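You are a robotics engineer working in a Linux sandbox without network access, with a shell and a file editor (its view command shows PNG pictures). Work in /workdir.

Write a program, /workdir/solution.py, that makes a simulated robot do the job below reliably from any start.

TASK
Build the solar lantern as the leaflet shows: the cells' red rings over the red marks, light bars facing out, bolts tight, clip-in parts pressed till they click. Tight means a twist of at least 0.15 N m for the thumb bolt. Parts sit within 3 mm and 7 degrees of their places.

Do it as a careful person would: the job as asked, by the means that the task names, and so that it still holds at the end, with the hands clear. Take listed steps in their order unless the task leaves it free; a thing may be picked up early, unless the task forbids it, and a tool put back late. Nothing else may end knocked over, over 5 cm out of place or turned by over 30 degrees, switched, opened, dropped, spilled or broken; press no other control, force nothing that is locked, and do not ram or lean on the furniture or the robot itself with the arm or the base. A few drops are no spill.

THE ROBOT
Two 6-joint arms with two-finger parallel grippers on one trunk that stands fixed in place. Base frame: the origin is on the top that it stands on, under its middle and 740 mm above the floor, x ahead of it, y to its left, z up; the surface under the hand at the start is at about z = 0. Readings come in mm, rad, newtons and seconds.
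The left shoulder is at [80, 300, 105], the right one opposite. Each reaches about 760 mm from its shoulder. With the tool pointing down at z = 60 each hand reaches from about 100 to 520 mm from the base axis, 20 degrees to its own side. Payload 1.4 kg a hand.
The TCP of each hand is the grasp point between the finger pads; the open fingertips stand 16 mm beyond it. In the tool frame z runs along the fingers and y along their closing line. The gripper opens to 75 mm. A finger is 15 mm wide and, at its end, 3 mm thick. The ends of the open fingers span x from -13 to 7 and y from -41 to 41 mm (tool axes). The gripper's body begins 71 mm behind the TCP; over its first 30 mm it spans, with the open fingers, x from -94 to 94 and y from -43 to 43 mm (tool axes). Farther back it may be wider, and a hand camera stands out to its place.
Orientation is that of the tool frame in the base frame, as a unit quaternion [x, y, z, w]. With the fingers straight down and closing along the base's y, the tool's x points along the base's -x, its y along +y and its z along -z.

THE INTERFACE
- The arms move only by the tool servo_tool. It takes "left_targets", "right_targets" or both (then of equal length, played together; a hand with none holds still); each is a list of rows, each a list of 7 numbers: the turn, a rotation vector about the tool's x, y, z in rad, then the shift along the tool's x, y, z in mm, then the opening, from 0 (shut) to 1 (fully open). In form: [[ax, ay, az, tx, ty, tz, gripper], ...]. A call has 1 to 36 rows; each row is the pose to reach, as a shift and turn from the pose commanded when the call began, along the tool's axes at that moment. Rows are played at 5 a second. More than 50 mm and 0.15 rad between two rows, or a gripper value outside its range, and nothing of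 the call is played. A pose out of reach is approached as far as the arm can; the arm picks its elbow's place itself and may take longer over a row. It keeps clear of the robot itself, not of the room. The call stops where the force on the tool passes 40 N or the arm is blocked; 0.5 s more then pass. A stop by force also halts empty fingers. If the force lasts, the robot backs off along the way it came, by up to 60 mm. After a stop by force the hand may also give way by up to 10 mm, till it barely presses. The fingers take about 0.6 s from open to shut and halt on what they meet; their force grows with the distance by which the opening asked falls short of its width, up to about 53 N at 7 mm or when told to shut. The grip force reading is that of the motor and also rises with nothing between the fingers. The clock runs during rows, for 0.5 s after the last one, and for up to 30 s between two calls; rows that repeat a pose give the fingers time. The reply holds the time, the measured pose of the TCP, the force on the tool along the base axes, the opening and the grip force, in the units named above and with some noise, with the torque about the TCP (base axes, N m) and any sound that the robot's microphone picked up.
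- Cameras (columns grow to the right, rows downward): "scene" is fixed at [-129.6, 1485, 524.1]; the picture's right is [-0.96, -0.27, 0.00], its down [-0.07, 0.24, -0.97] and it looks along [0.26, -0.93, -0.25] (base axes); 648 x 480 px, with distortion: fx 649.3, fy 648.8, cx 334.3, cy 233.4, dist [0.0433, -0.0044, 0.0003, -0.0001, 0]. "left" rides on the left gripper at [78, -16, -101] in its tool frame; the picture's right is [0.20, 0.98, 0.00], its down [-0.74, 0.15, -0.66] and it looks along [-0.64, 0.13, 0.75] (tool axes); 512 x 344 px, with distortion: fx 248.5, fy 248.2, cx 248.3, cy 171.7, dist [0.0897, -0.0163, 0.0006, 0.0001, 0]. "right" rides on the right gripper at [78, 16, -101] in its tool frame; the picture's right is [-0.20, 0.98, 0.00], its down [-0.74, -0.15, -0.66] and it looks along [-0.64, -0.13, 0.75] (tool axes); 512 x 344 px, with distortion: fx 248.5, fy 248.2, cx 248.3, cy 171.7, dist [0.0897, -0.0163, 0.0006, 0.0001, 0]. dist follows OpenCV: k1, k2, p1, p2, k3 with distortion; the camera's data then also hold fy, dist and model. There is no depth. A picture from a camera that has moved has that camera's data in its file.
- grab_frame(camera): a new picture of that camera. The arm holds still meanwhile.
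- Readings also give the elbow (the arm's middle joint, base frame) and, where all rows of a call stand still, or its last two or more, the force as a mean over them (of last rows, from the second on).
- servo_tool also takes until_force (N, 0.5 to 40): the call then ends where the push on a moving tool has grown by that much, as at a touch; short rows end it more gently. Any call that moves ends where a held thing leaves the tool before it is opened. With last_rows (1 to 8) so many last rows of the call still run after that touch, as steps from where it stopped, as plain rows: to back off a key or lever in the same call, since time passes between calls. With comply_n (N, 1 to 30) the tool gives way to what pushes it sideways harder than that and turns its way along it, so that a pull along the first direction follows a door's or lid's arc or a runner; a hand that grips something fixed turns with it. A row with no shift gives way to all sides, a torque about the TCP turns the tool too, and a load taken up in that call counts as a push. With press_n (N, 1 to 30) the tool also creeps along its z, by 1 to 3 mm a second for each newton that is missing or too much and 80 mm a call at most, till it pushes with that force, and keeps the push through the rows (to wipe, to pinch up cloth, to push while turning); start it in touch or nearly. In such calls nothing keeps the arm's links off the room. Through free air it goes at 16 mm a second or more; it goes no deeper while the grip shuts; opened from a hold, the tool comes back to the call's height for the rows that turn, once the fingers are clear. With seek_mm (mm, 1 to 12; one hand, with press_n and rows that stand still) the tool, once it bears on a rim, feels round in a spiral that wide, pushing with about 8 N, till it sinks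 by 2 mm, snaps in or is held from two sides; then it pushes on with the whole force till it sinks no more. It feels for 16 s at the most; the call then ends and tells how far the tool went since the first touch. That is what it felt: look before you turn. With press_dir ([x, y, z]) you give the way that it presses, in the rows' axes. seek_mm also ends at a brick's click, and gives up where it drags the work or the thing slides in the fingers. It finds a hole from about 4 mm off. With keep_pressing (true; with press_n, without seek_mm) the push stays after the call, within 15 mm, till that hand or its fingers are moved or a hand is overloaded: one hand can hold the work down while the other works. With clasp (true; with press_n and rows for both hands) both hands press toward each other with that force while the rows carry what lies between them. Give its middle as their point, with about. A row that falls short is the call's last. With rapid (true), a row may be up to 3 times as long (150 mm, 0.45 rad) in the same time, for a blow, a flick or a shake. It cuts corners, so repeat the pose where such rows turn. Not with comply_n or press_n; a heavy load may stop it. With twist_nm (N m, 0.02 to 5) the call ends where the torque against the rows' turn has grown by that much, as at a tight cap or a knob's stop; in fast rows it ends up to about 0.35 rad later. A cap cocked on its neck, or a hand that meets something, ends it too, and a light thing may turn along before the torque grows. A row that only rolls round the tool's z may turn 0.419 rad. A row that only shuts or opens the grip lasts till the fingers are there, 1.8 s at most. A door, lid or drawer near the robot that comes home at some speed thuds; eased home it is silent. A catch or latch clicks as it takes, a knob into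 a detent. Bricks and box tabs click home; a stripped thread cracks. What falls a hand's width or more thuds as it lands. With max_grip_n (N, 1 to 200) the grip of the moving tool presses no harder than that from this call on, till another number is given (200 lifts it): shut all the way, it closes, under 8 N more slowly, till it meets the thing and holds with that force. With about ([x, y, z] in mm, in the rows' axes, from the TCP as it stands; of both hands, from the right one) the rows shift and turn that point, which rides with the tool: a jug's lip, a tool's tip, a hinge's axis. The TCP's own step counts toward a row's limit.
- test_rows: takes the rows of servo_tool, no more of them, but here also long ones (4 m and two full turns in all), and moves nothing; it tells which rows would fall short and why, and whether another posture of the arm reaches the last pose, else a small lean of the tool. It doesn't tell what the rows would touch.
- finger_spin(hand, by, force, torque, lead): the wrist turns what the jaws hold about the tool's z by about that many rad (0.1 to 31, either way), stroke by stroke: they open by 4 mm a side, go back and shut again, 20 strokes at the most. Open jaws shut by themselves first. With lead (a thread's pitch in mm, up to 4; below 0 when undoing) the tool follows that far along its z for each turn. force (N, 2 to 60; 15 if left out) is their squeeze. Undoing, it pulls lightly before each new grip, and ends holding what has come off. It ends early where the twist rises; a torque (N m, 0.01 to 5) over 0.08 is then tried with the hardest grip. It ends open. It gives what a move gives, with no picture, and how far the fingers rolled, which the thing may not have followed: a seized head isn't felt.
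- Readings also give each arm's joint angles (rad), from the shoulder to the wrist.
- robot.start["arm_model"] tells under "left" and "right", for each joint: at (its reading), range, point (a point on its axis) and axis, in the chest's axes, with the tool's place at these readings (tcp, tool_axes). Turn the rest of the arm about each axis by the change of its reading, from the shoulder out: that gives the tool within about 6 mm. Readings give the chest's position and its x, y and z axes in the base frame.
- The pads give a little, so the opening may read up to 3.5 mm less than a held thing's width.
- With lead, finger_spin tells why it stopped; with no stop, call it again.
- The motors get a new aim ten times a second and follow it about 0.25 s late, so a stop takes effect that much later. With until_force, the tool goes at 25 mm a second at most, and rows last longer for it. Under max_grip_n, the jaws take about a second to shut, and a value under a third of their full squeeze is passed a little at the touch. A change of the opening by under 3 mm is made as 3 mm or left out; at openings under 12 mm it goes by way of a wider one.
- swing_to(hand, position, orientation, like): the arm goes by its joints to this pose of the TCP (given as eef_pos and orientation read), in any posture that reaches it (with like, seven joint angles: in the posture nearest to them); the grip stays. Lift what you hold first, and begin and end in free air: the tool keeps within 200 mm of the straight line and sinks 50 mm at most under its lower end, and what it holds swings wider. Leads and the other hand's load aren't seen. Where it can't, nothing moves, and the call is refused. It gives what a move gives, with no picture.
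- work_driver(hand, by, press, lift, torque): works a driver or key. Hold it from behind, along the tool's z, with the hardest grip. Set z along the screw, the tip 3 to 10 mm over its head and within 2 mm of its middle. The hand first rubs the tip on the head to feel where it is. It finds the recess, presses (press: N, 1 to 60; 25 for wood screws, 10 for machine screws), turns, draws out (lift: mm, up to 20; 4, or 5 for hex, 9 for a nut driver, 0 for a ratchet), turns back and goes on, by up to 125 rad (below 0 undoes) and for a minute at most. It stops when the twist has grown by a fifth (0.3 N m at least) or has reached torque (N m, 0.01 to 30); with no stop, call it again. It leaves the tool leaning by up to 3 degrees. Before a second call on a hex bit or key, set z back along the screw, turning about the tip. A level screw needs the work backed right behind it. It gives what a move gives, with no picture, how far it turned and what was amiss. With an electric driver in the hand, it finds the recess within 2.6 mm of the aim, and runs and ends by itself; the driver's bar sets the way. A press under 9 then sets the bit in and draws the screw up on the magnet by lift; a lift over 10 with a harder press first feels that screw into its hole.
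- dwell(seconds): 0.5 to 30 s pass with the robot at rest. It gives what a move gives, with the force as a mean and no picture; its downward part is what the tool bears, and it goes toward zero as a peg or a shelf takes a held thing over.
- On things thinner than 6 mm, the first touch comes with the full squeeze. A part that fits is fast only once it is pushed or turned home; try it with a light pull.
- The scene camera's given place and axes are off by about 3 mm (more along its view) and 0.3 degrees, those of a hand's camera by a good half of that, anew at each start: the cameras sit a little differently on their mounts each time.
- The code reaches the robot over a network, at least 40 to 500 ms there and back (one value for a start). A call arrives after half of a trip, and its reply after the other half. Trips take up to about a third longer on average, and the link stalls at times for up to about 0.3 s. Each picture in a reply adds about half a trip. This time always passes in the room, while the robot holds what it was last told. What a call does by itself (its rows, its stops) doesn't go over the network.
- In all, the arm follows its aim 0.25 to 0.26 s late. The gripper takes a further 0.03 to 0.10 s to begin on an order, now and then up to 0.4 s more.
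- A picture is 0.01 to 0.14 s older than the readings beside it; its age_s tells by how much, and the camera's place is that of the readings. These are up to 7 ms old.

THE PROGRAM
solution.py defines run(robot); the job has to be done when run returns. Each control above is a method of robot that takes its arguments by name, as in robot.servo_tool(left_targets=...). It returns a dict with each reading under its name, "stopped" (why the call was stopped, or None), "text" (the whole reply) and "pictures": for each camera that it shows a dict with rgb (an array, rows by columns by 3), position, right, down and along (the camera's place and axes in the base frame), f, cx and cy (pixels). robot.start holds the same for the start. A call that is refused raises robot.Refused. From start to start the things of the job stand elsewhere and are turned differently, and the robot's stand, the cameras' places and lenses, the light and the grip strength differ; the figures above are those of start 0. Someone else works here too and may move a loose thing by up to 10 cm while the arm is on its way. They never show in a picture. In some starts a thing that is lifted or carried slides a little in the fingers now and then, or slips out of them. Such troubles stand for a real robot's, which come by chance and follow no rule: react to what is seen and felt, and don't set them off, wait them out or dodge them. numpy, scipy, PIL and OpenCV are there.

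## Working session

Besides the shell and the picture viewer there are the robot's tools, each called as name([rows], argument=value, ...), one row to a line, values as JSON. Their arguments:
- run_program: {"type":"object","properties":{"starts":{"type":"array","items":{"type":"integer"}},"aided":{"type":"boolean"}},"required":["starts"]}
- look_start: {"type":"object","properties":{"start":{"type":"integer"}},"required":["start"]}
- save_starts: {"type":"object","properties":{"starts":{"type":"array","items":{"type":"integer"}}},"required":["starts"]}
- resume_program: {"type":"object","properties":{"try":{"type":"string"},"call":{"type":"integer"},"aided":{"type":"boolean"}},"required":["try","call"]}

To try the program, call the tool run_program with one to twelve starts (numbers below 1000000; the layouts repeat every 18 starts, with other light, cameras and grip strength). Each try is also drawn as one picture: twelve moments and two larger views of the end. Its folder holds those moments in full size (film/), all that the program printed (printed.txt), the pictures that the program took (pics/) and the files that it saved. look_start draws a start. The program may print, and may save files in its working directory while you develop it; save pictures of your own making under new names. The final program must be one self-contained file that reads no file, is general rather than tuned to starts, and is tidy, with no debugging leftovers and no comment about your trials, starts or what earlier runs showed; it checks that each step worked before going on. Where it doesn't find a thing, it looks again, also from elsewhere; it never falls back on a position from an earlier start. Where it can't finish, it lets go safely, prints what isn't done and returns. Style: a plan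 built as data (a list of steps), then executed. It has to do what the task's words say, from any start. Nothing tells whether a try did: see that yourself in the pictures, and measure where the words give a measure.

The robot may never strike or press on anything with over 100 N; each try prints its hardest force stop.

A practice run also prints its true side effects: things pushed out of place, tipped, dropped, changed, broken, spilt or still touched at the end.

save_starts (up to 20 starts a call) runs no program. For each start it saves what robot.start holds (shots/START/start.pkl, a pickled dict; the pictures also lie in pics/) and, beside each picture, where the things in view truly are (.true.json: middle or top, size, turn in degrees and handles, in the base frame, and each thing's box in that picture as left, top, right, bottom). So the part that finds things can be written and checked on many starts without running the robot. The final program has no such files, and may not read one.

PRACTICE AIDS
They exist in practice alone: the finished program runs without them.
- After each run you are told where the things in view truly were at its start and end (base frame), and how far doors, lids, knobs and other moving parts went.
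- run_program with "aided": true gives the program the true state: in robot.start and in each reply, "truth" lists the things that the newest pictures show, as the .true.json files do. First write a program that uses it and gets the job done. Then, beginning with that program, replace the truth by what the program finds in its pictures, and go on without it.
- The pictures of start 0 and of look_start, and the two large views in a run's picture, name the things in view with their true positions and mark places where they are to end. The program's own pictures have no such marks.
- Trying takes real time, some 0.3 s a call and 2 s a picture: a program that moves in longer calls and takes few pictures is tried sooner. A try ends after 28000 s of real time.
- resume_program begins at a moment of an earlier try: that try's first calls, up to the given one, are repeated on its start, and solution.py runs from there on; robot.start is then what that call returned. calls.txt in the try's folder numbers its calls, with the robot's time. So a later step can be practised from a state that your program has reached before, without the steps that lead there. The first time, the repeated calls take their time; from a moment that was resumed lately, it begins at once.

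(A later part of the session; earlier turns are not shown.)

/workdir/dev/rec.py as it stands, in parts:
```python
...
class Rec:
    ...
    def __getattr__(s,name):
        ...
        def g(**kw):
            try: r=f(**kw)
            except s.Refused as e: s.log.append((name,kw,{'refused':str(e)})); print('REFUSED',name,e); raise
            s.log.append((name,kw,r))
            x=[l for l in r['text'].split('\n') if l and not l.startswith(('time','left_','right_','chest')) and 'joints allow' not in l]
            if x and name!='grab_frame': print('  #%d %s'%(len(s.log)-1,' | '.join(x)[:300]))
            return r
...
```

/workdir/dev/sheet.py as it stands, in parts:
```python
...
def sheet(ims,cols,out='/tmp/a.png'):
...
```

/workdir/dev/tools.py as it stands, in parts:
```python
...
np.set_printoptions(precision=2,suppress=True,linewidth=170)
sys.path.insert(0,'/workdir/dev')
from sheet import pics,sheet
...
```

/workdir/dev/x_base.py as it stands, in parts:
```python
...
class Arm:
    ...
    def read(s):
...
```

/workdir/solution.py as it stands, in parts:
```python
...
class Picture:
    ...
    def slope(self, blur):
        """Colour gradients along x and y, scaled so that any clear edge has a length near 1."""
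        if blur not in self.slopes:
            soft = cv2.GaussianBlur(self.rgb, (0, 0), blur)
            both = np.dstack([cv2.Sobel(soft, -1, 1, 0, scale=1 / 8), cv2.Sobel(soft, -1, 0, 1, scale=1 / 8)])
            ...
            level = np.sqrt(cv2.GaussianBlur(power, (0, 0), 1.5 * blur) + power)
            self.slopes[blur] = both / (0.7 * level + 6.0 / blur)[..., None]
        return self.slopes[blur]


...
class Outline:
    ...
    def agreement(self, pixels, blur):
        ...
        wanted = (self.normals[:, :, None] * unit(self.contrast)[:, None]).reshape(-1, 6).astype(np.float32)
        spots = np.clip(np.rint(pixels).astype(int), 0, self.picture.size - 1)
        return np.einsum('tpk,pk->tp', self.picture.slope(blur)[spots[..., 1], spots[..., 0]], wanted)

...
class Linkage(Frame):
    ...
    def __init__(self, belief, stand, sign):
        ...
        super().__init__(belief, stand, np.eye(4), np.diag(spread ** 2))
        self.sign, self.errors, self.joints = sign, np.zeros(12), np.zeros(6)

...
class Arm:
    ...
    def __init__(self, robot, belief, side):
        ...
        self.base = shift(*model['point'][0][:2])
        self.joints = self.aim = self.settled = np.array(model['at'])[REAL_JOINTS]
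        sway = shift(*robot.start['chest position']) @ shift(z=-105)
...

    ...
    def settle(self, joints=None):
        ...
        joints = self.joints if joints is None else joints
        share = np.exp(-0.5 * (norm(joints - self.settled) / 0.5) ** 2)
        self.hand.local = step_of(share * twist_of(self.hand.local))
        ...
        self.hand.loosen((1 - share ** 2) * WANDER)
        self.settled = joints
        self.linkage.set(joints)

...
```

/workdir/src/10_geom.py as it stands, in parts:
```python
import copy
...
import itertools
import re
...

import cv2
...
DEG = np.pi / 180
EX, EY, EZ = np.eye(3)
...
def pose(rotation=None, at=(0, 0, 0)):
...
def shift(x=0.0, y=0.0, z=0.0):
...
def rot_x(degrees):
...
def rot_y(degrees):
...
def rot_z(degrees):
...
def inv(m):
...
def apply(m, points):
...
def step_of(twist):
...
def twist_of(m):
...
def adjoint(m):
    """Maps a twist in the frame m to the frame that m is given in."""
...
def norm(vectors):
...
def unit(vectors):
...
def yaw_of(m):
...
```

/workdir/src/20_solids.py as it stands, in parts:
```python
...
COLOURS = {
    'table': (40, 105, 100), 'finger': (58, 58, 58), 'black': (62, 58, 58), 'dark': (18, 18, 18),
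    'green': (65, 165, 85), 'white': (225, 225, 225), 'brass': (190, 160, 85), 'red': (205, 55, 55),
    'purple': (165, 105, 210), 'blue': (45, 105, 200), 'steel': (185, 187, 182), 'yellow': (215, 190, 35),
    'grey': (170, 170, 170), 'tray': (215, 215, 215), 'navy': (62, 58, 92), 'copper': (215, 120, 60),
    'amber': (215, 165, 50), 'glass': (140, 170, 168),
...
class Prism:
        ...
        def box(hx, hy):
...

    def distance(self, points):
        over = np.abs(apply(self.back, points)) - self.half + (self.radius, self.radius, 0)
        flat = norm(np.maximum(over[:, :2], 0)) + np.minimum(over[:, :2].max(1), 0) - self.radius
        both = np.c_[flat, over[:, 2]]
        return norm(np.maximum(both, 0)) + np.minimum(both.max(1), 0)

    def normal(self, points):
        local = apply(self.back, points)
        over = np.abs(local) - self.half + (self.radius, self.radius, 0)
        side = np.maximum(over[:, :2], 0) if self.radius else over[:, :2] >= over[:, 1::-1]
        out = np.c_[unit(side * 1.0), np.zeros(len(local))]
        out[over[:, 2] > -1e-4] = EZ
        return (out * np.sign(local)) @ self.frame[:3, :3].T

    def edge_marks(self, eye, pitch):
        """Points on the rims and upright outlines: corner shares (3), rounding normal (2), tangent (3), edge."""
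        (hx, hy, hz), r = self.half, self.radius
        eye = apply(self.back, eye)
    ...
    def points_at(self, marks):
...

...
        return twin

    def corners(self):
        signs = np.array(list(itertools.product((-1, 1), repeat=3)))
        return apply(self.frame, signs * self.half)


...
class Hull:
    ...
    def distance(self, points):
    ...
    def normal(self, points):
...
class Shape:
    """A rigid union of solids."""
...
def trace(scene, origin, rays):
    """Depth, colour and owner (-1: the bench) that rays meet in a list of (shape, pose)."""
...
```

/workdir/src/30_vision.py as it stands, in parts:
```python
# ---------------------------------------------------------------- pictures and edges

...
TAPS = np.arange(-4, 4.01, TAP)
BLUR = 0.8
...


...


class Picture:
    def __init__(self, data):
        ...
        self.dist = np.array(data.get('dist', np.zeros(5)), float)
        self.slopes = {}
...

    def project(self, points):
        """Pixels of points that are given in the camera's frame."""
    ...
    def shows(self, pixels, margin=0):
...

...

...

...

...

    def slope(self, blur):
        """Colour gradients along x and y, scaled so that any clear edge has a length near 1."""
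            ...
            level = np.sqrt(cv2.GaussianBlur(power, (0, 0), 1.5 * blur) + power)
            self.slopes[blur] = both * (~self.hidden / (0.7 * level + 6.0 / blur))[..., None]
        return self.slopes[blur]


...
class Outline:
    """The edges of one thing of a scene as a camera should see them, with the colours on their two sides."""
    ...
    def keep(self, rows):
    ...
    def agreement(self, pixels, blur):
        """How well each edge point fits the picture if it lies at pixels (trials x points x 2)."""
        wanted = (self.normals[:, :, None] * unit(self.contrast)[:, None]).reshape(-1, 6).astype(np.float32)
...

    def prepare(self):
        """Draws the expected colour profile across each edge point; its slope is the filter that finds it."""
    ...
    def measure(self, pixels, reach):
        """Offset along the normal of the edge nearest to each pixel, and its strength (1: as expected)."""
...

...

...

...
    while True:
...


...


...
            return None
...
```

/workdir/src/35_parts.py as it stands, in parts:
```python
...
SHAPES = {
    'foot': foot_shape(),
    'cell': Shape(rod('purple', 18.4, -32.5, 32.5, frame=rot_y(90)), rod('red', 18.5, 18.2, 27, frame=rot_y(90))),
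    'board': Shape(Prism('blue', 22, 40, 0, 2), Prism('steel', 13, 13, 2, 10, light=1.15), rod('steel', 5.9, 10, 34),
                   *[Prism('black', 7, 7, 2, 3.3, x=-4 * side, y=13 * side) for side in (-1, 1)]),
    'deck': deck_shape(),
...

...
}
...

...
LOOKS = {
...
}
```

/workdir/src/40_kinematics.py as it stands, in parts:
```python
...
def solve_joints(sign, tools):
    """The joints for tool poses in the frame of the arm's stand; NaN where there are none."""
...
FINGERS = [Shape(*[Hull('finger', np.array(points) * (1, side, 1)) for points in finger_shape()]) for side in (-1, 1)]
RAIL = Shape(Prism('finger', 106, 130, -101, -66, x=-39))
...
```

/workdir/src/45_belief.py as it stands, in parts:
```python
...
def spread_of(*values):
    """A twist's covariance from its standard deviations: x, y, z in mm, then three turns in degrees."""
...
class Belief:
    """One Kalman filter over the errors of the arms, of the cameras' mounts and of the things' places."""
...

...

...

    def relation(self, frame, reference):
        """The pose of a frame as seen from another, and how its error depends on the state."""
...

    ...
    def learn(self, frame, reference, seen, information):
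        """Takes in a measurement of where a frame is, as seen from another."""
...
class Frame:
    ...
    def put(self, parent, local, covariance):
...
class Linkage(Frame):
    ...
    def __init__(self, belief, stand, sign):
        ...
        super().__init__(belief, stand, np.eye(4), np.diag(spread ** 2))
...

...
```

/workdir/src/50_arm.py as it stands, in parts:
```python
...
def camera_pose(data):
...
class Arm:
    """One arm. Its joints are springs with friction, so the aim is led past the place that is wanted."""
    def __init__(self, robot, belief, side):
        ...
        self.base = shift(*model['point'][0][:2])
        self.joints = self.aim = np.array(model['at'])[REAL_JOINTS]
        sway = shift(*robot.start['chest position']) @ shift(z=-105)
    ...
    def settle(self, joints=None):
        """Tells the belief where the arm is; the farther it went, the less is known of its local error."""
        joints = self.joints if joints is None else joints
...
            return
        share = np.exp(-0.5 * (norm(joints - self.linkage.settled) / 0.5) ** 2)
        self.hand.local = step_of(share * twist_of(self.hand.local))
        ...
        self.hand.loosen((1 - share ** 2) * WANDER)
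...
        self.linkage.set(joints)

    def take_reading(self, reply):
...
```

```bash
cd /workdir
python3 - <<'E'
p='/workdir/src/20_solids.py'; s=open(p).read()
s=s.replace('''    def corners(self):
        signs =''','''    def moved(self, place):
        twin = copy.copy(self)
        twin.frame = place @ self.frame
        twin.back = inv(twin.frame)
        twin.holes = [hole.moved(place) for hole in self.holes]
        return twin

    def corners(self):
        signs =''')
s=s.replace('''    def distance(self, points):
        return np.min([solid.distance(points) for solid in self.solids], 0)
''','''    def distance(self, points):
        return np.min([np.max([solid.distance(points), *[-hole.distance(points) for hole in solid.holes]], 0)
                       for solid in self.solids], 0)

    @functools.cached_property
    def skin(self):
        """Points along the solids' edges, about 6 mm apart."""
        points = np.vstack([solid.points_at(solid.edge_marks(eye, 3.0)) for solid in self.solids
                            for eye in 1000 * np.eye(3)])
        points = points[self.distance(points) < 0.1]
        return points[np.unique(np.rint(points / 6), axis=0, return_index=True)[1]]

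    def floor(self, rotation):
        """How far the lowest point lies under the origin when the shape is turned so."""
        points = np.vstack([solid.points_at(solid.edge_marks(1000 * EZ, 1.0)) for solid in self.solids])
        return -(points[self.distance(points) < 0.1] @ rotation[2, :3]).min()
''')
open(p,'w').write(s)
p='/workdir/src/10_geom.py'; s=open(p).read()
s=s.replace('import itertools\n','import copy\nimport functools\nimport itertools\n').replace('import re\n','import re\nfrom collections import namedtuple\n')
open(p,'w').write(s)
p='/workdir/src/30_vision.py'; s=open(p).read()
s=s.replace('''        self.slopes = {}
''','''        self.slopes = {}
        self.hidden = np.zeros(self.rgb.shape[:2], bool)
''')
s=s.replace('''/ (0.7 * level + 6.0 / blur)[..., None]''','''* (~self.hidden / (0.7 * level + 6.0 / blur))[..., None]''')
s=s.replace('''    def slope(self, blur):''','''    def at(self, image, pixels):
        spots = np.clip(np.rint(pixels).astype(int), 0, self.size - 1)
        return image[spots[..., 1], spots[..., 0]]

    def silhouette(self, shape, seen, grown=0):
        """A mask that covers each solid of a shape."""
        mask = np.zeros(self.hidden.shape, np.uint8)
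        for solid in shape.solids:
            corners = apply(seen, solid.corners())
            points = np.linspace(corners[:, None], corners[None], 5).reshape(-1, 3)
            points = points[points[:, 2] > 0.4 * norm(points)]
            if len(points):
                cv2.fillConvexPoly(mask, cv2.convexHull(np.rint(self.project(points)).astype(np.int32)), 1)
        return cv2.dilate(mask, np.ones((2 * grown + 1,) * 2)) > 0

    @functools.cached_property
    def tints(self):
        return tint(cv2.GaussianBlur(self.rgb, (0, 0), 0.7))

    @functools.cached_property
    def paints(self):
        """For each pixel, the number of the nearest colour of the palette."""
        return np.argmin([norm(self.tints - tint(np.array(COLOURS[name]))) for name in PALETTE], 0)

    def slope(self, blur):''')
s=s.replace('''BLUR = 0.8

''','''BLUR = 0.8
PALETTE = ('table', 'black', 'green', 'grey', 'red', 'purple', 'blue', 'yellow', 'navy', 'glass')


def tint(rgb):
    """Colours in a space in which shade counts for little."""
    logs = np.log(rgb + 14.0)
    return np.stack([logs[..., 0] - logs[..., 1], logs[..., 2] - logs[..., 1], 0.3 * logs[..., 1]], -1)

''')
s=s.replace('''        spots = np.clip(np.rint(pixels).astype(int), 0, self.picture.size - 1)
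        return np.einsum('tpk,pk->tp', self.picture.slope(blur)[spots[..., 1], spots[..., 0]], wanted)''','''        slopes = self.picture.at(self.picture.slope(blur), pixels)
        return np.einsum('tpk,pk->tp', slopes, wanted) * self.picture.shows(pixels)''')
s+='''

def rough_fit(outline, seen, doubt, dice):
    """Draws poses from the doubt about a thing and narrows them down to the one whose edges agree best."""
    root = np.linalg.cholesky(doubt + 1e-10 * np.eye(6))
    rows = np.linspace(0, len(outline) - 1, min(len(outline), 110)).astype(int)
    outline.keep(rows)

    def pixels_for(draws):
        twists = draws @ root.T
        points = outline.points @ Rotation.from_rotvec(twists[:, 3:]).as_matrix().transpose(0, 2, 1)
        return outline.picture.project(apply(seen, points + twists[:, None, :3]))

    sway = np.sqrt(((pixels_for(np.eye(6)) - outline.pixels) ** 2).sum(2).mean(1).sum())
    kept, scatter, count = np.zeros((1, 6)), 1.3, int(np.clip(12 * sway ** 2, 200, 1200))
    while True:
        blur = 4.0 if sway * scatter > 12 else 2.0 if sway * scatter > 3 else 1.0
        draws = np.vstack([kept, kept[np.arange(count) % len(kept)] + scatter * dice.normal(size=(count, 6))])
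        merit = outline.agreement(pixels_for(draws), blur).mean(1) - 0.004 * (draws ** 2).sum(1)
        kept, scatter, count = draws[np.argsort(-merit)[:10]], scatter * 0.4, 250
        if sway * scatter < 0.6:
            return root @ kept[0], merit.max()


Fit = namedtuple('Fit', 'place information edges count')


def fine_fit(picture, camera, scene, number, start, doubt):
    """Moves a thing until its edges lie on the picture's. The doubt is about its place in the scene."""
    shape, expected = scene[number]
    scene, place = list(scene), start
    prior = np.linalg.inv(doubt + 1e-10 * np.eye(6))
    for reach in (3, 2):
        scene[number] = shape, place
        outline = Outline(picture, camera, scene, number)
        if len(outline) < 8 or len(outline.prepare()) < 8:
            return None
        offsets, strength = outline.measure(outline.pixels, reach)
        targets = outline.pixels + offsets[:, None] * outline.normals
        for step in range(5):
            pixels, jacobian = outline.jacobian(inv(camera) @ place)
            misses = ((targets - pixels) * outline.normals).sum(1)
            weights = outline.weights(strength) / (1 + (misses / max(0.55, reach / (step + 1.5))) ** 2) ** 2
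            information = (jacobian.T * weights) @ jacobian
            pull = jacobian.T @ (weights * misses) + prior @ twist_of(inv(place) @ expected)
            place = place @ step_of(np.linalg.solve(information + prior, pull))
    pixels, jacobian = outline.jacobian(inv(camera) @ place)
    misses = ((targets - pixels) * outline.normals).sum(1)
    found = (np.abs(misses) < 0.9) & (strength > 0.25)
    return Fit(place, information, found.mean(), len(outline))


def colour_misses(picture, camera, scene, number, pixels):
    _, colours, owners = trace(scene, camera[:3, 3], picture.rays(pixels) @ camera[:3, :3].T)
    return norm(tint(colours) - picture.at(picture.tints, pixels)), owners


def pixels_around(picture, shape, seen, most=1500):
    rows, columns = np.nonzero(picture.silhouette(shape, seen, 3))
    return np.c_[columns, rows][::max(1, len(rows) // most)]


def likeness(picture, camera, scene, number):
    """The share of the pixels on and round a thing that have the colours expected of them."""
    shape, place = scene[number]
    pixels = pixels_around(picture, shape, inv(camera) @ place)
    if len(pixels) < 10:
        return 0.0
    misses, owners = colour_misses(picture, camera, scene, number, pixels)
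    good = np.exp(-(misses / 0.33) ** 2)
    inside, beside = good[owners == number], good[owners == -1]
    return (inside.mean() if len(inside) else 0.0) * (0.5 + 0.5 * (beside.mean() if len(beside) else 1.0))
'''
open(p,'w').write(s)

p='/workdir/src/35_parts.py'; s=open(p).read()
s+='''
SEATS = {  # where the parts are kept in their holders
    'tray': [('cell', shift(-52.3, -44.8, 16.4)), ('cell', shift(-52.3, -8.6, 16.4) @ rot_z(180)),
             ('board', shift(24, -32, 20.4)), ('panel', shift(-52.3, 38.4, 20))],
    'bar rack': [('bar', shift(x, 0, 3)) for x in (-63, -21, 21, 63)],
    'pillar rack': [('pillar', shift(-75, 0, 10)), ('pillar', shift(-27, 0, 10)),
                    ('bolt', shift(24, 0, 4)), ('bolt', shift(76, 0, 4))],
}
UPRIGHT, OVER, ON_SIDE, ON_END = np.eye(4), rot_x(180), rot_x(90), rot_y(90)

# How a kind is found: its telling colour, the place and area (mm2) of that colour, in how many turns about z
# it looks the same (0: it is round), and the ways in which it can lie on the bench, the usual one first.
Looks = namedtuple('Looks', 'paint spot area turns rests')
LOOKS = {
    'deck': Looks('green', (0, 0, 15), 6500, 1, [UPRIGHT, OVER]),
    'foot': Looks('black', (0, 0, 12), 6500, 1, [UPRIGHT]),
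    'roof': Looks('green', (0, 0, 12), 7000, 2, [UPRIGHT, OVER]),
    'tray': Looks('purple', (-52.3, -26.7, 18), 900, 1, [UPRIGHT]),
    'pillar rack': Looks('yellow', (-51, 0, 65), 750, 1, [UPRIGHT]),
    'bar rack': Looks('grey', (0, 0, 14), 6000, 1, [UPRIGHT]),
    'handle': Looks('yellow', (0, 0, 26), 2000, 2, [ON_SIDE]),
    'disc': Looks('grey', (0, 0, 16), 1500, 0, [UPRIGHT, OVER]),
    'globe': Looks('glass', (0, 0, 37), 2500, 0, [UPRIGHT, ON_END]),
    'core': Looks('grey', (0, 0, 28), 350, 4, [UPRIGHT, ON_END]),
    'stopper': Looks('red', (0, 0, 8), 300, 2, [ON_END, OVER, UPRIGHT, ON_SIDE]),
    'knob': Looks('black', (0, 0, 8), 260, 0, [UPRIGHT, ON_END]),
    'cell': Looks('purple', (-7, 0, 0), 900, 1, [UPRIGHT]),
    'board': Looks('blue', (0, 0, 2), 400, 2, [UPRIGHT]),
    'bar': Looks('yellow', (0, 0, 26), 300, 1, [rot_x(-90), ON_SIDE]),
    'pillar': Looks('yellow', (0, 0, 44), 1100, 0, [ON_END, UPRIGHT]),
    'bolt': Looks('black', (0, 0, 134), 330, 0, [rot_y(86.3)]),
    'panel': Looks('navy', (0, 0, 3), 2200, 2, [UPRIGHT]),
}
'''
open(p,'w').write(s)
E
cat > src/55_eyes.py <<'E'
# ---------------------------------------------------------------- seeing

BENCH_AREA = np.array([(40, -520), (660, 760)])
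RESTING = (0.1, 0.15, 0.15)  # doubt about the height and the two tilts of a thing that lies on the bench


def level_doubt(place, across, height, tilt, heading):
    """A covariance in a thing's own axes from deviations along and about the bench's axes."""
    back = adjoint(pose(place[:3, :3].T))
    return back @ spread_of(across, across, height, tilt, tilt, heading) @ back.T


class Thing(Frame):
    def __init__(self, belief, kind):
        super().__init__(belief, None, np.eye(4), np.zeros((6, 6)))
        self.kind, self.shape, self.looks = kind, SHAPES[kind], LOOKS[kind]
        self.known = False

    def middle(self):
        return apply(self.pose(), self.shape.middle)

    def lay(self, place, across, heading):
        self.put(None, place, level_doubt(place, across, 0.1, 0.12, heading))
        self.known = True


class View:
    """A hand camera's picture, with the state of its arm."""

    def __init__(self, arm, data):
        self.arm, self.picture, self.width = arm, Picture(data), arm.width
        self.joints = solve_joints(arm.sign, inv(arm.base) @ camera_pose(data) @ inv(arm.mount))
        if not norm(self.joints - arm.joints) < 0.05:
            self.joints = arm.joints
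        for shape, place in self.hand(np.eye(4)):
            self.picture.hidden |= self.picture.silhouette(shape, inv(arm.camera.local) @ place, 2)

    def hand(self, tool):
        return [(FINGERS[0], tool @ shift(y=-self.width / 2)), (FINGERS[1], tool @ shift(y=self.width / 2)),
                (RAIL, tool)]

    def camera(self):
        self.arm.settle(self.joints)
        return self.arm.camera.pose()

    def scene(self, thing, things):
        """What the camera has before it, with the given thing first."""
        others = [(other.shape, other.pose()) for other in things if other.known and other is not thing]
        return [(thing.shape, thing.pose())] + others + self.hand(self.arm.hand.pose())

    def share_in_sight(self, shape, place):
        ahead = apply(inv(self.camera()) @ place, shape.skin)
        pixels = self.picture.project(ahead)
        clear = self.picture.shows(pixels, 4) & ~self.picture.at(self.picture.hidden, pixels)
        return (clear & (ahead[:, 2] > 0.5 * norm(ahead))).mean()


class Eyes:
    def __init__(self, belief, things):
        self.belief, self.things = belief, things
        self.dice = np.random.default_rng(1)

    def fit(self, view, thing, doubt=None):
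        """Fits a thing near its believed place. Gives the fit and a score from 0 to 1; None if it is out of sight."""
        camera = view.camera()
        scene = view.scene(thing, self.things)
        doubt = self.belief.doubt(thing, view.arm.camera) if doubt is None else doubt
        outline = Outline(view.picture, camera, scene, 0, 3.0)
        if len(outline) < 10:
            return None, None
        twist, _ = rough_fit(outline, inv(camera) @ thing.pose(), doubt + self.slack(thing, camera, 1.5), self.dice)
        loose = 9 * doubt + self.slack(thing, camera, 8)
        fit = fine_fit(view.picture, camera, scene, 0, thing.pose() @ step_of(twist), loose)
        if fit is None:
            return None, None
        scene[0] = thing.shape, fit.place
        return fit, np.sqrt(fit.edges * likeness(view.picture, camera, scene, 0))

    @staticmethod
    def slack(thing, camera, scale=1.0):
        """The least doubt that one picture leaves about a thing."""
        toward = apply(inv(thing.pose()), camera[:3, 3]) - thing.shape.middle
        span, along = norm(toward), unit(toward)
        floor = spread_of(*[0.0006 * span] * 3, *[0.1 + 0.03 * span / thing.shape.reach] * 3)
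        floor[:3, :3] += np.outer(along, along) * (span * (0.002 + 0.0003 * span / thing.shape.reach)) ** 2
        centre = adjoint(shift(*thing.shape.middle))
        return scale ** 2 * centre @ floor @ centre.T

    def accept(self, view, thing, fit):
        camera = view.camera()
        information = fit.information @ np.linalg.inv(np.eye(6) + self.slack(thing, camera) @ fit.information)
        self.belief.learn(thing, view.arm.camera, inv(camera) @ fit.place, information)

    def observe(self, view, thing, least=0.5):
        """Takes in what a picture shows of a thing. Gives the score, or None if the thing is out of sight."""
        if view.share_in_sight(thing.shape, thing.pose()) < 0.15:
            return None
        fit, score = self.fit(view, thing)
        if fit and score >= least:
            self.accept(view, thing, fit)
        return score

    def seeds(self, view, thing, height):
        """Patches of a thing's telling colour that no known thing explains: (merit, view, point)."""
        picture, camera, looks = view.picture, view.camera(), thing.looks
        mask = (picture.paints == PALETTE.index(looks.paint)) & ~picture.hidden
        for other in self.things:
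            if other.known and other is not thing:
                mask &= ~self.covered(view, other)
        mask = cv2.morphologyEx(mask.astype(np.uint8), cv2.MORPH_CLOSE, np.ones((3, 3)))
        _, _, stats, centres = cv2.connectedComponentsWithStats(cv2.morphologyEx(mask, cv2.MORPH_OPEN, np.ones((2, 2))))
        if len(centres) < 2:
            return []
        ahead = picture.rays(centres[1:])
        rays = ahead @ camera[:3, :3].T
        span = (camera[2, 3] - height) / np.maximum(-rays[:, 2], 0.01)
        points = camera[:3, 3] + rays * span[:, None]
        areas = stats[1:, cv2.CC_STAT_AREA] * (span / picture.focal[0]) ** 2 * ahead[:, 2] ** 3
        misfit = np.abs(np.log(areas / looks.area))
        valid = (misfit < 1.3) & (span < 620) & ((points[:, :2] > BENCH_AREA[0]) & (points[:, :2] < BENCH_AREA[1])).all(1)
        seeds = []
        for k in np.flatnonzero(valid):
            left, top, width, depth = stats[k + 1, :4] + (-5, -5, 10, 10)
            around = picture.paints[max(top, 0):top + depth, max(left, 0):left + width]
            own = around == PALETTE.index(looks.paint)
            on_bench = (around == PALETTE.index('table')).sum() / max(1, (~own).sum())
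            seeds.append((2 * on_bench - misfit[k] - span[k] / 300, view, points[k]))
        return seeds

    @staticmethod
    def covered(view, thing):
        mask = view.picture.silhouette(thing.shape, inv(view.camera()) @ thing.pose(), 2)
        return mask & (view.picture.paints != PALETTE.index('yellow')) if thing.kind == 'handle' else mask

    def guess(self, view, thing, rest, point):
        """Tries a thing in every heading with its telling colour at a point. Gives the best (score, fit)."""
        camera, looks = view.camera(), thing.looks
        upright = rest[2, 2] ** 2 > 0.9
        circle = 360 if not upright else 360 // looks.turns if looks.turns else 1
        trials = []
        for heading in range(0, circle, 30):
            place = rot_z(heading) @ rest
            place[:2, 3] = point[:2] - apply(place, looks.spot)[:2]
            thing.lay(place, 100, 12 if circle > 1 else 0.1)
            doubt = self.belief.doubt(thing, view.arm.camera)
            ray = unit(apply(inv(place), camera[:3, 3]) - looks.spot)
            bearing = (np.eye(3) - np.outer(ray, ray)) @ adjoint(inv(shift(*looks.spot)))[:3]
            noise = np.eye(3) * (2 + 0.15 * thing.shape.reach) ** 2
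            doubt -= doubt @ bearing.T @ np.linalg.solve(bearing @ doubt @ bearing.T + noise, bearing @ doubt)
            outline = Outline(view.picture, camera, view.scene(thing, ()), 0, 4.0)
            if len(outline) >= 8:
                twist, merit = rough_fit(outline, inv(camera) @ place, doubt, self.dice)
                trials.append((merit, place, twist, doubt))
        best = 0.0, None, None
        for _, place, twist, doubt in sorted(trials, key=lambda trial: -trial[0])[:3]:
            thing.local = place @ step_of(twist)
            fit, score = self.fit(view, thing, 0.06 * doubt)
            if fit and score > best[0] and view.share_in_sight(thing.shape, fit.place) > 0.55:
                best = score, fit, place
        thing.known = False
        return best

    def adopt(self, views, view, thing, fit, place):
        """Believes in a fit, and gives the mean score of the thing over the pictures that show it."""
        swing = yaw_of(fit.place @ inv(place))
        guess = rot_z(swing) @ place
        guess[:2, 3] = fit.place[:2, 3]
        thing.lay(guess, 60, 20)
        self.accept(view, thing, fit)
        scores = []
        for other in views:
            span = norm(other.camera()[:3, 3] - thing.middle())
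            if other is not view and span < 520 and other.share_in_sight(thing.shape, thing.pose()) > 0.6:
                scores.append(self.observe(other, thing))
        return [score for score in scores if score is not None]

    def find(self, views, thing, rests):
        """Looks for a thing in the pictures, lying on the bench in one of the given ways."""
        thing.known = False
        rests = [shift(z=thing.shape.floor(rest)) @ rest for rest in rests]
        seeds = [(*seed, rest) for rest in rests for view in views
                 for seed in self.seeds(view, thing, apply(rest, thing.looks.spot)[2])]
        best, before = (0.55, None), self.belief.save()
        for _, view, point, rest in sorted(seeds, key=lambda seed: -seed[0])[:10 * len(rests)]:
            score, fit, place = self.guess(view, thing, rest, point)
            scores = [score] + (self.adopt(views, view, thing, fit, place) if score > 0.55 else [])
            merit = (sum(scores) + 0.3) / (len(scores) + 0.6)
            trace_find(thing, point, scores, merit)
            if merit > best[0]:
                best = merit, self.belief.save()
            self.belief.restore(before)
            if merit > 0.74:
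                break
        if best[1]:
            self.belief.restore(best[1])
        return thing.known


def trace_find(*_):
    pass
E
python3 - <<'E'
p='/workdir/src/45_belief.py'; s=open(p).read()
s=s.replace('''    def relation(self, frame, reference):''','''    def save(self):
        return self.covariance.copy(), [dict(vars(frame)) for frame in self.frames]

    def restore(self, saved):
        self.covariance = saved[0].copy()
        for frame, state in zip(self.frames, saved[1]):
            vars(frame).update(state)

    def relation(self, frame, reference):''')
open(p,'w').write(s)
p='/workdir/src/50_arm.py'; s=open(p).read()
s=s.replace("self.joints = self.aim = self.settled = np","self.joints = self.aim = np").replace("norm(joints - self.settled)","norm(joints - self.linkage.settled)").replace("        self.settled = joints\n","        self.linkage.settled = joints\n")
s=s.replace('''        share = np.exp(-0.5 * (norm(joints - self.linkage''','''        if joints is self.linkage.settled is self.linkage.joints:
            return
        share = np.exp(-0.5 * (norm(joints - self.linkage''')
open(p,'w').write(s)
p='/workdir/src/45_belief.py'; s=open(p).read()
s=s.replace("self.sign, self.errors, self.joints = sign, np.zeros(12), np.zeros(6)","self.sign, self.errors = sign, np.zeros(12)\n        self.joints = self.settled = np.zeros(6)")
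open(p,'w').write(s)
E
cat > dev/all.py <<'E'
import os; os.environ['OMP_NUM_THREADS']=os.environ['OPENBLAS_NUM_THREADS']='1'
import glob,pickle,sys,time,json
for f in sorted(glob.glob('/workdir/src/*.py')): exec(compile(open(f).read(),f,'exec'))
cv2.setNumThreads(1)
np.set_printoptions(precision=2,suppress=True,linewidth=170)
sys.path.insert(0,'/workdir/dev')
from sheet import sheet
def getlog(pat): return pickle.load(open(sorted(glob.glob(f'/workdir/runs/{pat}/log.pkl'))[-1],'rb'))
def survey_log(s): return getlog(f'00[89]_start{s}' if s<14 else f'010_start{s}')
def truths(log):
    T={}
    for n,k,r in log:
        for x in r.get('truth') or []: T[(x['name'],tuple(x['centre']))]=x
    return list(T.values())
def overlay(view,things,z=2,box=None,gain=1.3,tag='',only=None):
    pic=view.picture; cam=view.camera(); P=[]
    for t in things:
        if t.known and (only is None or t in only) and view.share_in_sight(t.shape,t.pose())>0:
            P.append(Outline(pic,cam,view.scene(t,things),0,2.0).pixels)
    P=np.vstack(P) if P else np.zeros((0,2))
    if box is None: box=(0,0,512,290) if only is None or not len(P) else np.r_[np.maximum(P.min(0)-15,0),np.minimum(P.max(0)+15,pic.size)].astype(int)
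    if z>50: z=min(z/(box[2]-box[0]),0.75*z/(box[3]-box[1]))
    im=(255*(pic.rgb[box[1]:box[3],box[0]:box[2],::-1]/255)**(1/gain)).astype(np.uint8)
    im=cv2.resize(im,None,fx=z,fy=z,interpolation=cv2.INTER_CUBIC)
    for p in P:
        q=(p-box[:2]+0.5)*z-0.5
        cv2.circle(im,tuple(int(v) for v in np.rint(q*16)),9,(255,0,255),-1,cv2.LINE_AA,4)
    im=im[::-1,::-1].copy(); cv2.putText(im,tag,(4,14),0,0.5,(0,255,255),1); return im
E
cat > dev/t_find.py <<'E'
exec(open('/workdir/dev/all.py').read())
class Stub: pass
V='-v' in sys.argv
def trace_find(thing,point,scores,merit):
    LOG.append(merit)
    if V: print('    ',thing.kind,point[:2].round(),np.array(scores),round(merit,2))
for s in [int(a) for a in sys.argv[1:] if a!='-v']:
    log=survey_log(s); R=Stub(); R.start=log[0][2]; B=Belief(); A={k:Arm(R,B,k) for k in('left','right')}; views=[]
    for n,k,r in log[1:]:
        if n=='grab_frame': views.append(View(A[k['camera']],r['pictures'][k['camera']]))
        else: [a.take_reading(r) for a in A.values()]
    things=[Thing(B,k) for k in list(LOOKS)[:12]]; E=Eyes(B,things); t0=time.time(); out=[]; M={}
    for t in things:
        if t.kind in SEATS: t.shape=Shape(*t.shape.solids,*[x.moved(p) for k,p in SEATS[t.kind] for x in SHAPES[k].solids])
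        LOG=[]; E.find(views,t,t.looks.rests[:1]); M[t]=LOG
    T=truths(log)
    for t in things:
        x=[x for x in T if x['name'].endswith(t.kind)]
        e=f"{norm(t.middle()[:2]-x[0]['centre'][:2]):.0f}" if x and t.known else '?' if t.known else 'MISSING'
        if x and t.known and t.looks.turns and t.kind not in('stopper','handle'):
            c=360/t.looks.turns; e+=f"/{(yaw_of(t.pose())-x[0]['yaw']+c/2)%c-c/2:.0f}"
        out.append(f"{t.kind[:5]} {e} ({max(M[t]+[0]):.2f},{len(M[t])})")
    print(s,f'{time.time()-t0:.0f}s',' '.join(out),flush=True)
    if V:
        for a in A.values(): print(a.linkage.errors/DEG,a.stand.local[:3,3])
        sheet([overlay(v,things,.85) for v in views],4)
E
python3 dev/t_find.py 0 -v
```

```text
     deck [ 365. -401.] [0.28] 0.37
     deck [ 369. -413.] [0.28] 0.36
     deck [ 385. -408.] [0.18] 0.3
     deck [471. 217.] [0.5] 0.5
     deck [ 392. -401.] [0.18] 0.3
     deck [476. 202.] [0.43] 0.45
     deck [ 311. -397.] [0.2] 0.31
     deck [429. 259.] [0.71 0.73 0.74] 0.69
     deck [425. 249.] [0.74 0.74 0.69] 0.69
     deck [452. 250.] [0.76 0.71 0.7 ] 0.68
     foot [275.  13.] [0.78 0.77 0.71] 0.71
     foot [305.  21.] [0.] 0.19
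     foot [  68. -266.] [0.28] 0.36
     foot [267.  35.] [0.71 0.77 0.79] 0.71
     foot [  50. -330.] [0.29] 0.37
     foot [262.  18.] [0.77 0.78 0.71] 0.71
     foot [  73. -375.] [0.] 0.19
     foot [436. 556.] [0.28] 0.36
     foot [316. 495.] [0.26] 0.35
     foot [574. 580.] [0.21] 0.32
     roof [ 358. -411.] [0.27] 0.35
     roof [ 361. -410.] [0.36] 0.41
     roof [ 379. -413.] [0.27] 0.35
     roof [505. 200.] [0.78 0.73 0.76] 0.71
     roof [ 393. -416.] [0.25] 0.34
     roof [505. 182.] [0.74 0.78 0.72] 0.71
     roof [ 308. -408.] [0.31] 0.38
     roof [510. 218.] [0.73 0.78 0.75] 0.71
     roof [506. 213.] [0.74 0.78 0.73 0.75] 0.72
     roof [506. 212.] [0.74 0.78 0.72 0.74] 0.72
     tray [251. 257.] [0.75 0.78] 0.7
     tray [247. 258.] [0.78 0.75] 0.7
     tray [274. 227.] [0.75 0.78] 0.7
     tray [272. 229.] [0.78 0.75] 0.7
     tray [265. 205.] [0.] 0.19
     tray [242. 249.] [0.69 0.75 0.77] 0.7
     tray [277. 238.] [0.69 0.75 0.78] 0.7
     pillar rack [395. -22.] [0.26] 0.35
     pillar rack [ 375. -114.] [0.38] 0.42
     pillar rack [396. -55.] [0.15] 0.28
     pillar rack [ 396. -101.] [0.46] 0.47
     pillar rack [383.  24.] [0.15] 0.28
     pillar rack [360. -37.] [0.24] 0.34
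     pillar rack [ 390. -113.] [0.42] 0.45
     pillar rack [ 455. -166.] [0.68 0.67 0.67 0.67] 0.65
     pillar rack [ 465. -218.] [0.] 0.19
     pillar rack [ 459. -169.] [0.32] 0.39
     bar rack [ 363. -173.] [0.73 0.71 0.7  0.7 ] 0.68
     bar rack [ 363. -179.] [0.7  0.71 0.7  0.73] 0.68
     bar rack [ 574. -414.] [0.45] 0.47
     bar rack [ 368. -166.] [0.7  0.71 0.74 0.7 ] 0.68
     bar rack [ 372. -129.] [0.48] 0.48
     bar rack [205. -92.] [0.18] 0.3
     bar rack [ 363. -175.] [0.71 0.7  0.73 0.7 ] 0.68
     bar rack [202. -88.] [0.14] 0.28
     bar rack [ 324. -517.] [0.19] 0.31
     bar rack [ 200. -248.] [0.35] 0.4
     handle [439. -61.] [0.66 0.47 0.62 0.63] 0.58
     handle [439. -65.] [0.62 0.47 0.66 0.63] 0.58
     handle [437. -70.] [0.63 0.47 0.66 0.62] 0.58
     handle [439. -36.] [0.27] 0.36
     handle [436. -89.] [0.32] 0.39
     handle [433. -77.] [0.47] 0.48
     handle [443. -49.] [0.46] 0.48
     handle [ 630. -140.] [0.27] 0.36
     handle [ 629. -170.] [0.26] 0.35
     handle [ 644. -142.] [0.26] 0.35
     disc [203. -90.] [0.84 0.6  0.84 0.83 0.82] 0.75
     globe [ 181. -220.] [0.] 0.19
     globe [ 193. -210.] [0.65 0.43 0.63] 0.56
     globe [ 193. -225.] [0.61 0.3  0.66] 0.52
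     globe [123. 324.] [0.2] 0.31
     globe [368. 468.] [0.17] 0.29
     globe [399. 123.] [0.33] 0.4
     globe [149. 231.] [0.16] 0.29
     globe [ 206. -220.] [0.48] 0.49
     globe [ 59. 157.] [0.26] 0.35
     globe [419. 483.] [0.22] 0.32
     core [423. 115.] [0.53] 0.52
     core [427. 103.] [0.49] 0.49
     core [ 269. -453.] [0.33] 0.39
     core [547. 182.] [0.29] 0.37
     core [427. 113.] [0.49] 0.49
     core [105. 344.] [0.29] 0.37
     core [  88. -245.] [0.26] 0.35
     core [534. -56.] [0.45] 0.47
     core [429. 534.] [0.18] 0.3
     core [  44. -184.] [0.29] 0.37
     stopper [ 262. -138.] [0.65 0.67 0.61] 0.62
     stopper [ 265. -141.] [0.61 0.68 0.64] 0.62
     stopper [ 265. -141.] [0.68 0.6  0.65] 0.62
     stopper [ 266. -145.] [0.47] 0.48
     stopper [ 339. -408.] [0.19] 0.3
     stopper [290. 742.] [0.36] 0.41
     stopper [294. 741.] [0.31] 0.38
     stopper [ 341. -408.] [0.19] 0.31
     stopper [ 428. -498.] [0.25] 0.34
     stopper [ 340. -409.] [0.17] 0.29
     knob [153.  34.] [0.78 0.67] 0.67
     knob [150.  38.] [0.68 0.78] 0.68
     knob [423.  98.] [0.] 0.19
     knob [ 431. -462.] [0.] 0.19
     knob [416. 114.] [0.] 0.19
     knob [ 467. -498.] [0.42] 0.45
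     knob [421. 110.] [0.5] 0.5
     knob [238. 492.] [0.31] 0.38
     knob [291. 721.] [0.29] 0.37
     knob [580. -14.] [0.23] 0.33
0 46s deck 9/-2 (0.69,10) foot 6/-1 (0.71,10) roof 10/-1 (0.72,10) tray ? (0.70,7) pilla ? (0.65,10) bar r ? (0.68,10) handl ? (0.58,10) disc 4 (0.75,1) globe 4 (0.56,10) core MISSING (0.52,10) stopp 6 (0.62,10) knob 4 (0.68,10)
[ 0.46  0.63 -1.72 -2.24 -1.59 -1.68  0.    0.19 -0.13 -0.12  0.41  0.02] [ 53.3  301.51  -0.08]
[-0.86 -0.59 -0.23  2.14  0.6  -1.2   0.    0.5   0.02  0.    0.23 -0.08] [  64.55 -300.5    -3.18]
```

```bash
cd /workdir && ls -la . src dev && wc -l src/*.py dev/*.py
```

```text
.:
total 80
drwxr-xr-x  8 agent agent  4096 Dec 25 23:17 .
drwxr-xr-x 22 root  root   4096 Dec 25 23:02 ..
drwxr-xr-x  2 agent agent  4096 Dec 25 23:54 dev
drwxr-xr-x  2 agent agent  4096 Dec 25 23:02 pics
drwxr-xr-x 26 agent agent  4096 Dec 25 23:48 runs
drwxr-xr-x 20 agent agent  4096 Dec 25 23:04 shots
-rw-r--r--  1 agent agent 42524 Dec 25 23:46 solution.py
drwxr-xr-x  2 agent agent  4096 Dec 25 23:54 src
drwxr-xr-x  3 agent agent  4096 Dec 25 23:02 start0

dev:
total 322400
drwxr-xr-x 2 agent agent      4096 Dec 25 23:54 .
drwxr-xr-x 8 agent agent      4096 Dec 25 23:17 ..
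-rw-r--r-- 1 agent agent      1615 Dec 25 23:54 all.py
-rw-r--r-- 1 agent agent 330072528 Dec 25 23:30 b5.pkl
-rw-r--r-- 1 agent agent      1409 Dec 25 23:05 base0.py
-rw-r--r-- 1 agent agent      4054 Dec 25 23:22 m1.py
-rw-r--r-- 1 agent agent       810 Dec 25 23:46 rec.py
-rw-r--r-- 1 agent agent      1084 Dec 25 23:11 sheet.py
-rw-r--r-- 1 agent agent      1521 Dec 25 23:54 t_find.py
-rw-r--r-- 1 agent agent      8236 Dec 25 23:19 tools.py
-rw-r--r-- 1 agent agent      5324 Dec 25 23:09 x_base.py
-rw-r--r-- 1 agent agent      1006 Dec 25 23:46 x_survey.py

src:
total 84
drwxr-xr-x 2 agent agent  4096 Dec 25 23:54 .
drwxr-xr-x 8 agent agent  4096 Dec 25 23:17 ..
-rw-r--r-- 1 agent agent  2036 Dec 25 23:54 10_geom.py
-rw-r--r-- 1 agent agent 10669 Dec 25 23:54 20_solids.py
-rw-r--r-- 1 agent agent 12931 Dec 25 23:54 30_vision.py
-rw-r--r-- 1 agent agent  5945 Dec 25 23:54 35_parts.py
-rw-r--r-- 1 agent agent  4872 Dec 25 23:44 40_kinematics.py
-rw-r--r-- 1 agent agent  5039 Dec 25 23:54 45_belief.py
-rw-r--r-- 1 agent agent  7777 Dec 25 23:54 50_arm.py
-rw-r--r-- 1 agent agent  9989 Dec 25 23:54 55_eyes.py
   97 src/10_geom.py
  228 src/20_solids.py
  255 src/30_vision.py
  107 src/35_parts.py
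   97 src/40_kinematics.py
  125 src/45_belief.py
  153 src/50_arm.py
  200 src/55_eyes.py
   28 dev/all.py
   25 dev/base0.py
   41 dev/m1.py
   16 dev/rec.py
   19 dev/sheet.py
   26 dev/t_find.py
  132 dev/tools.py
  100 dev/x_base.py
   16 dev/x_survey.py
 1665 total
```

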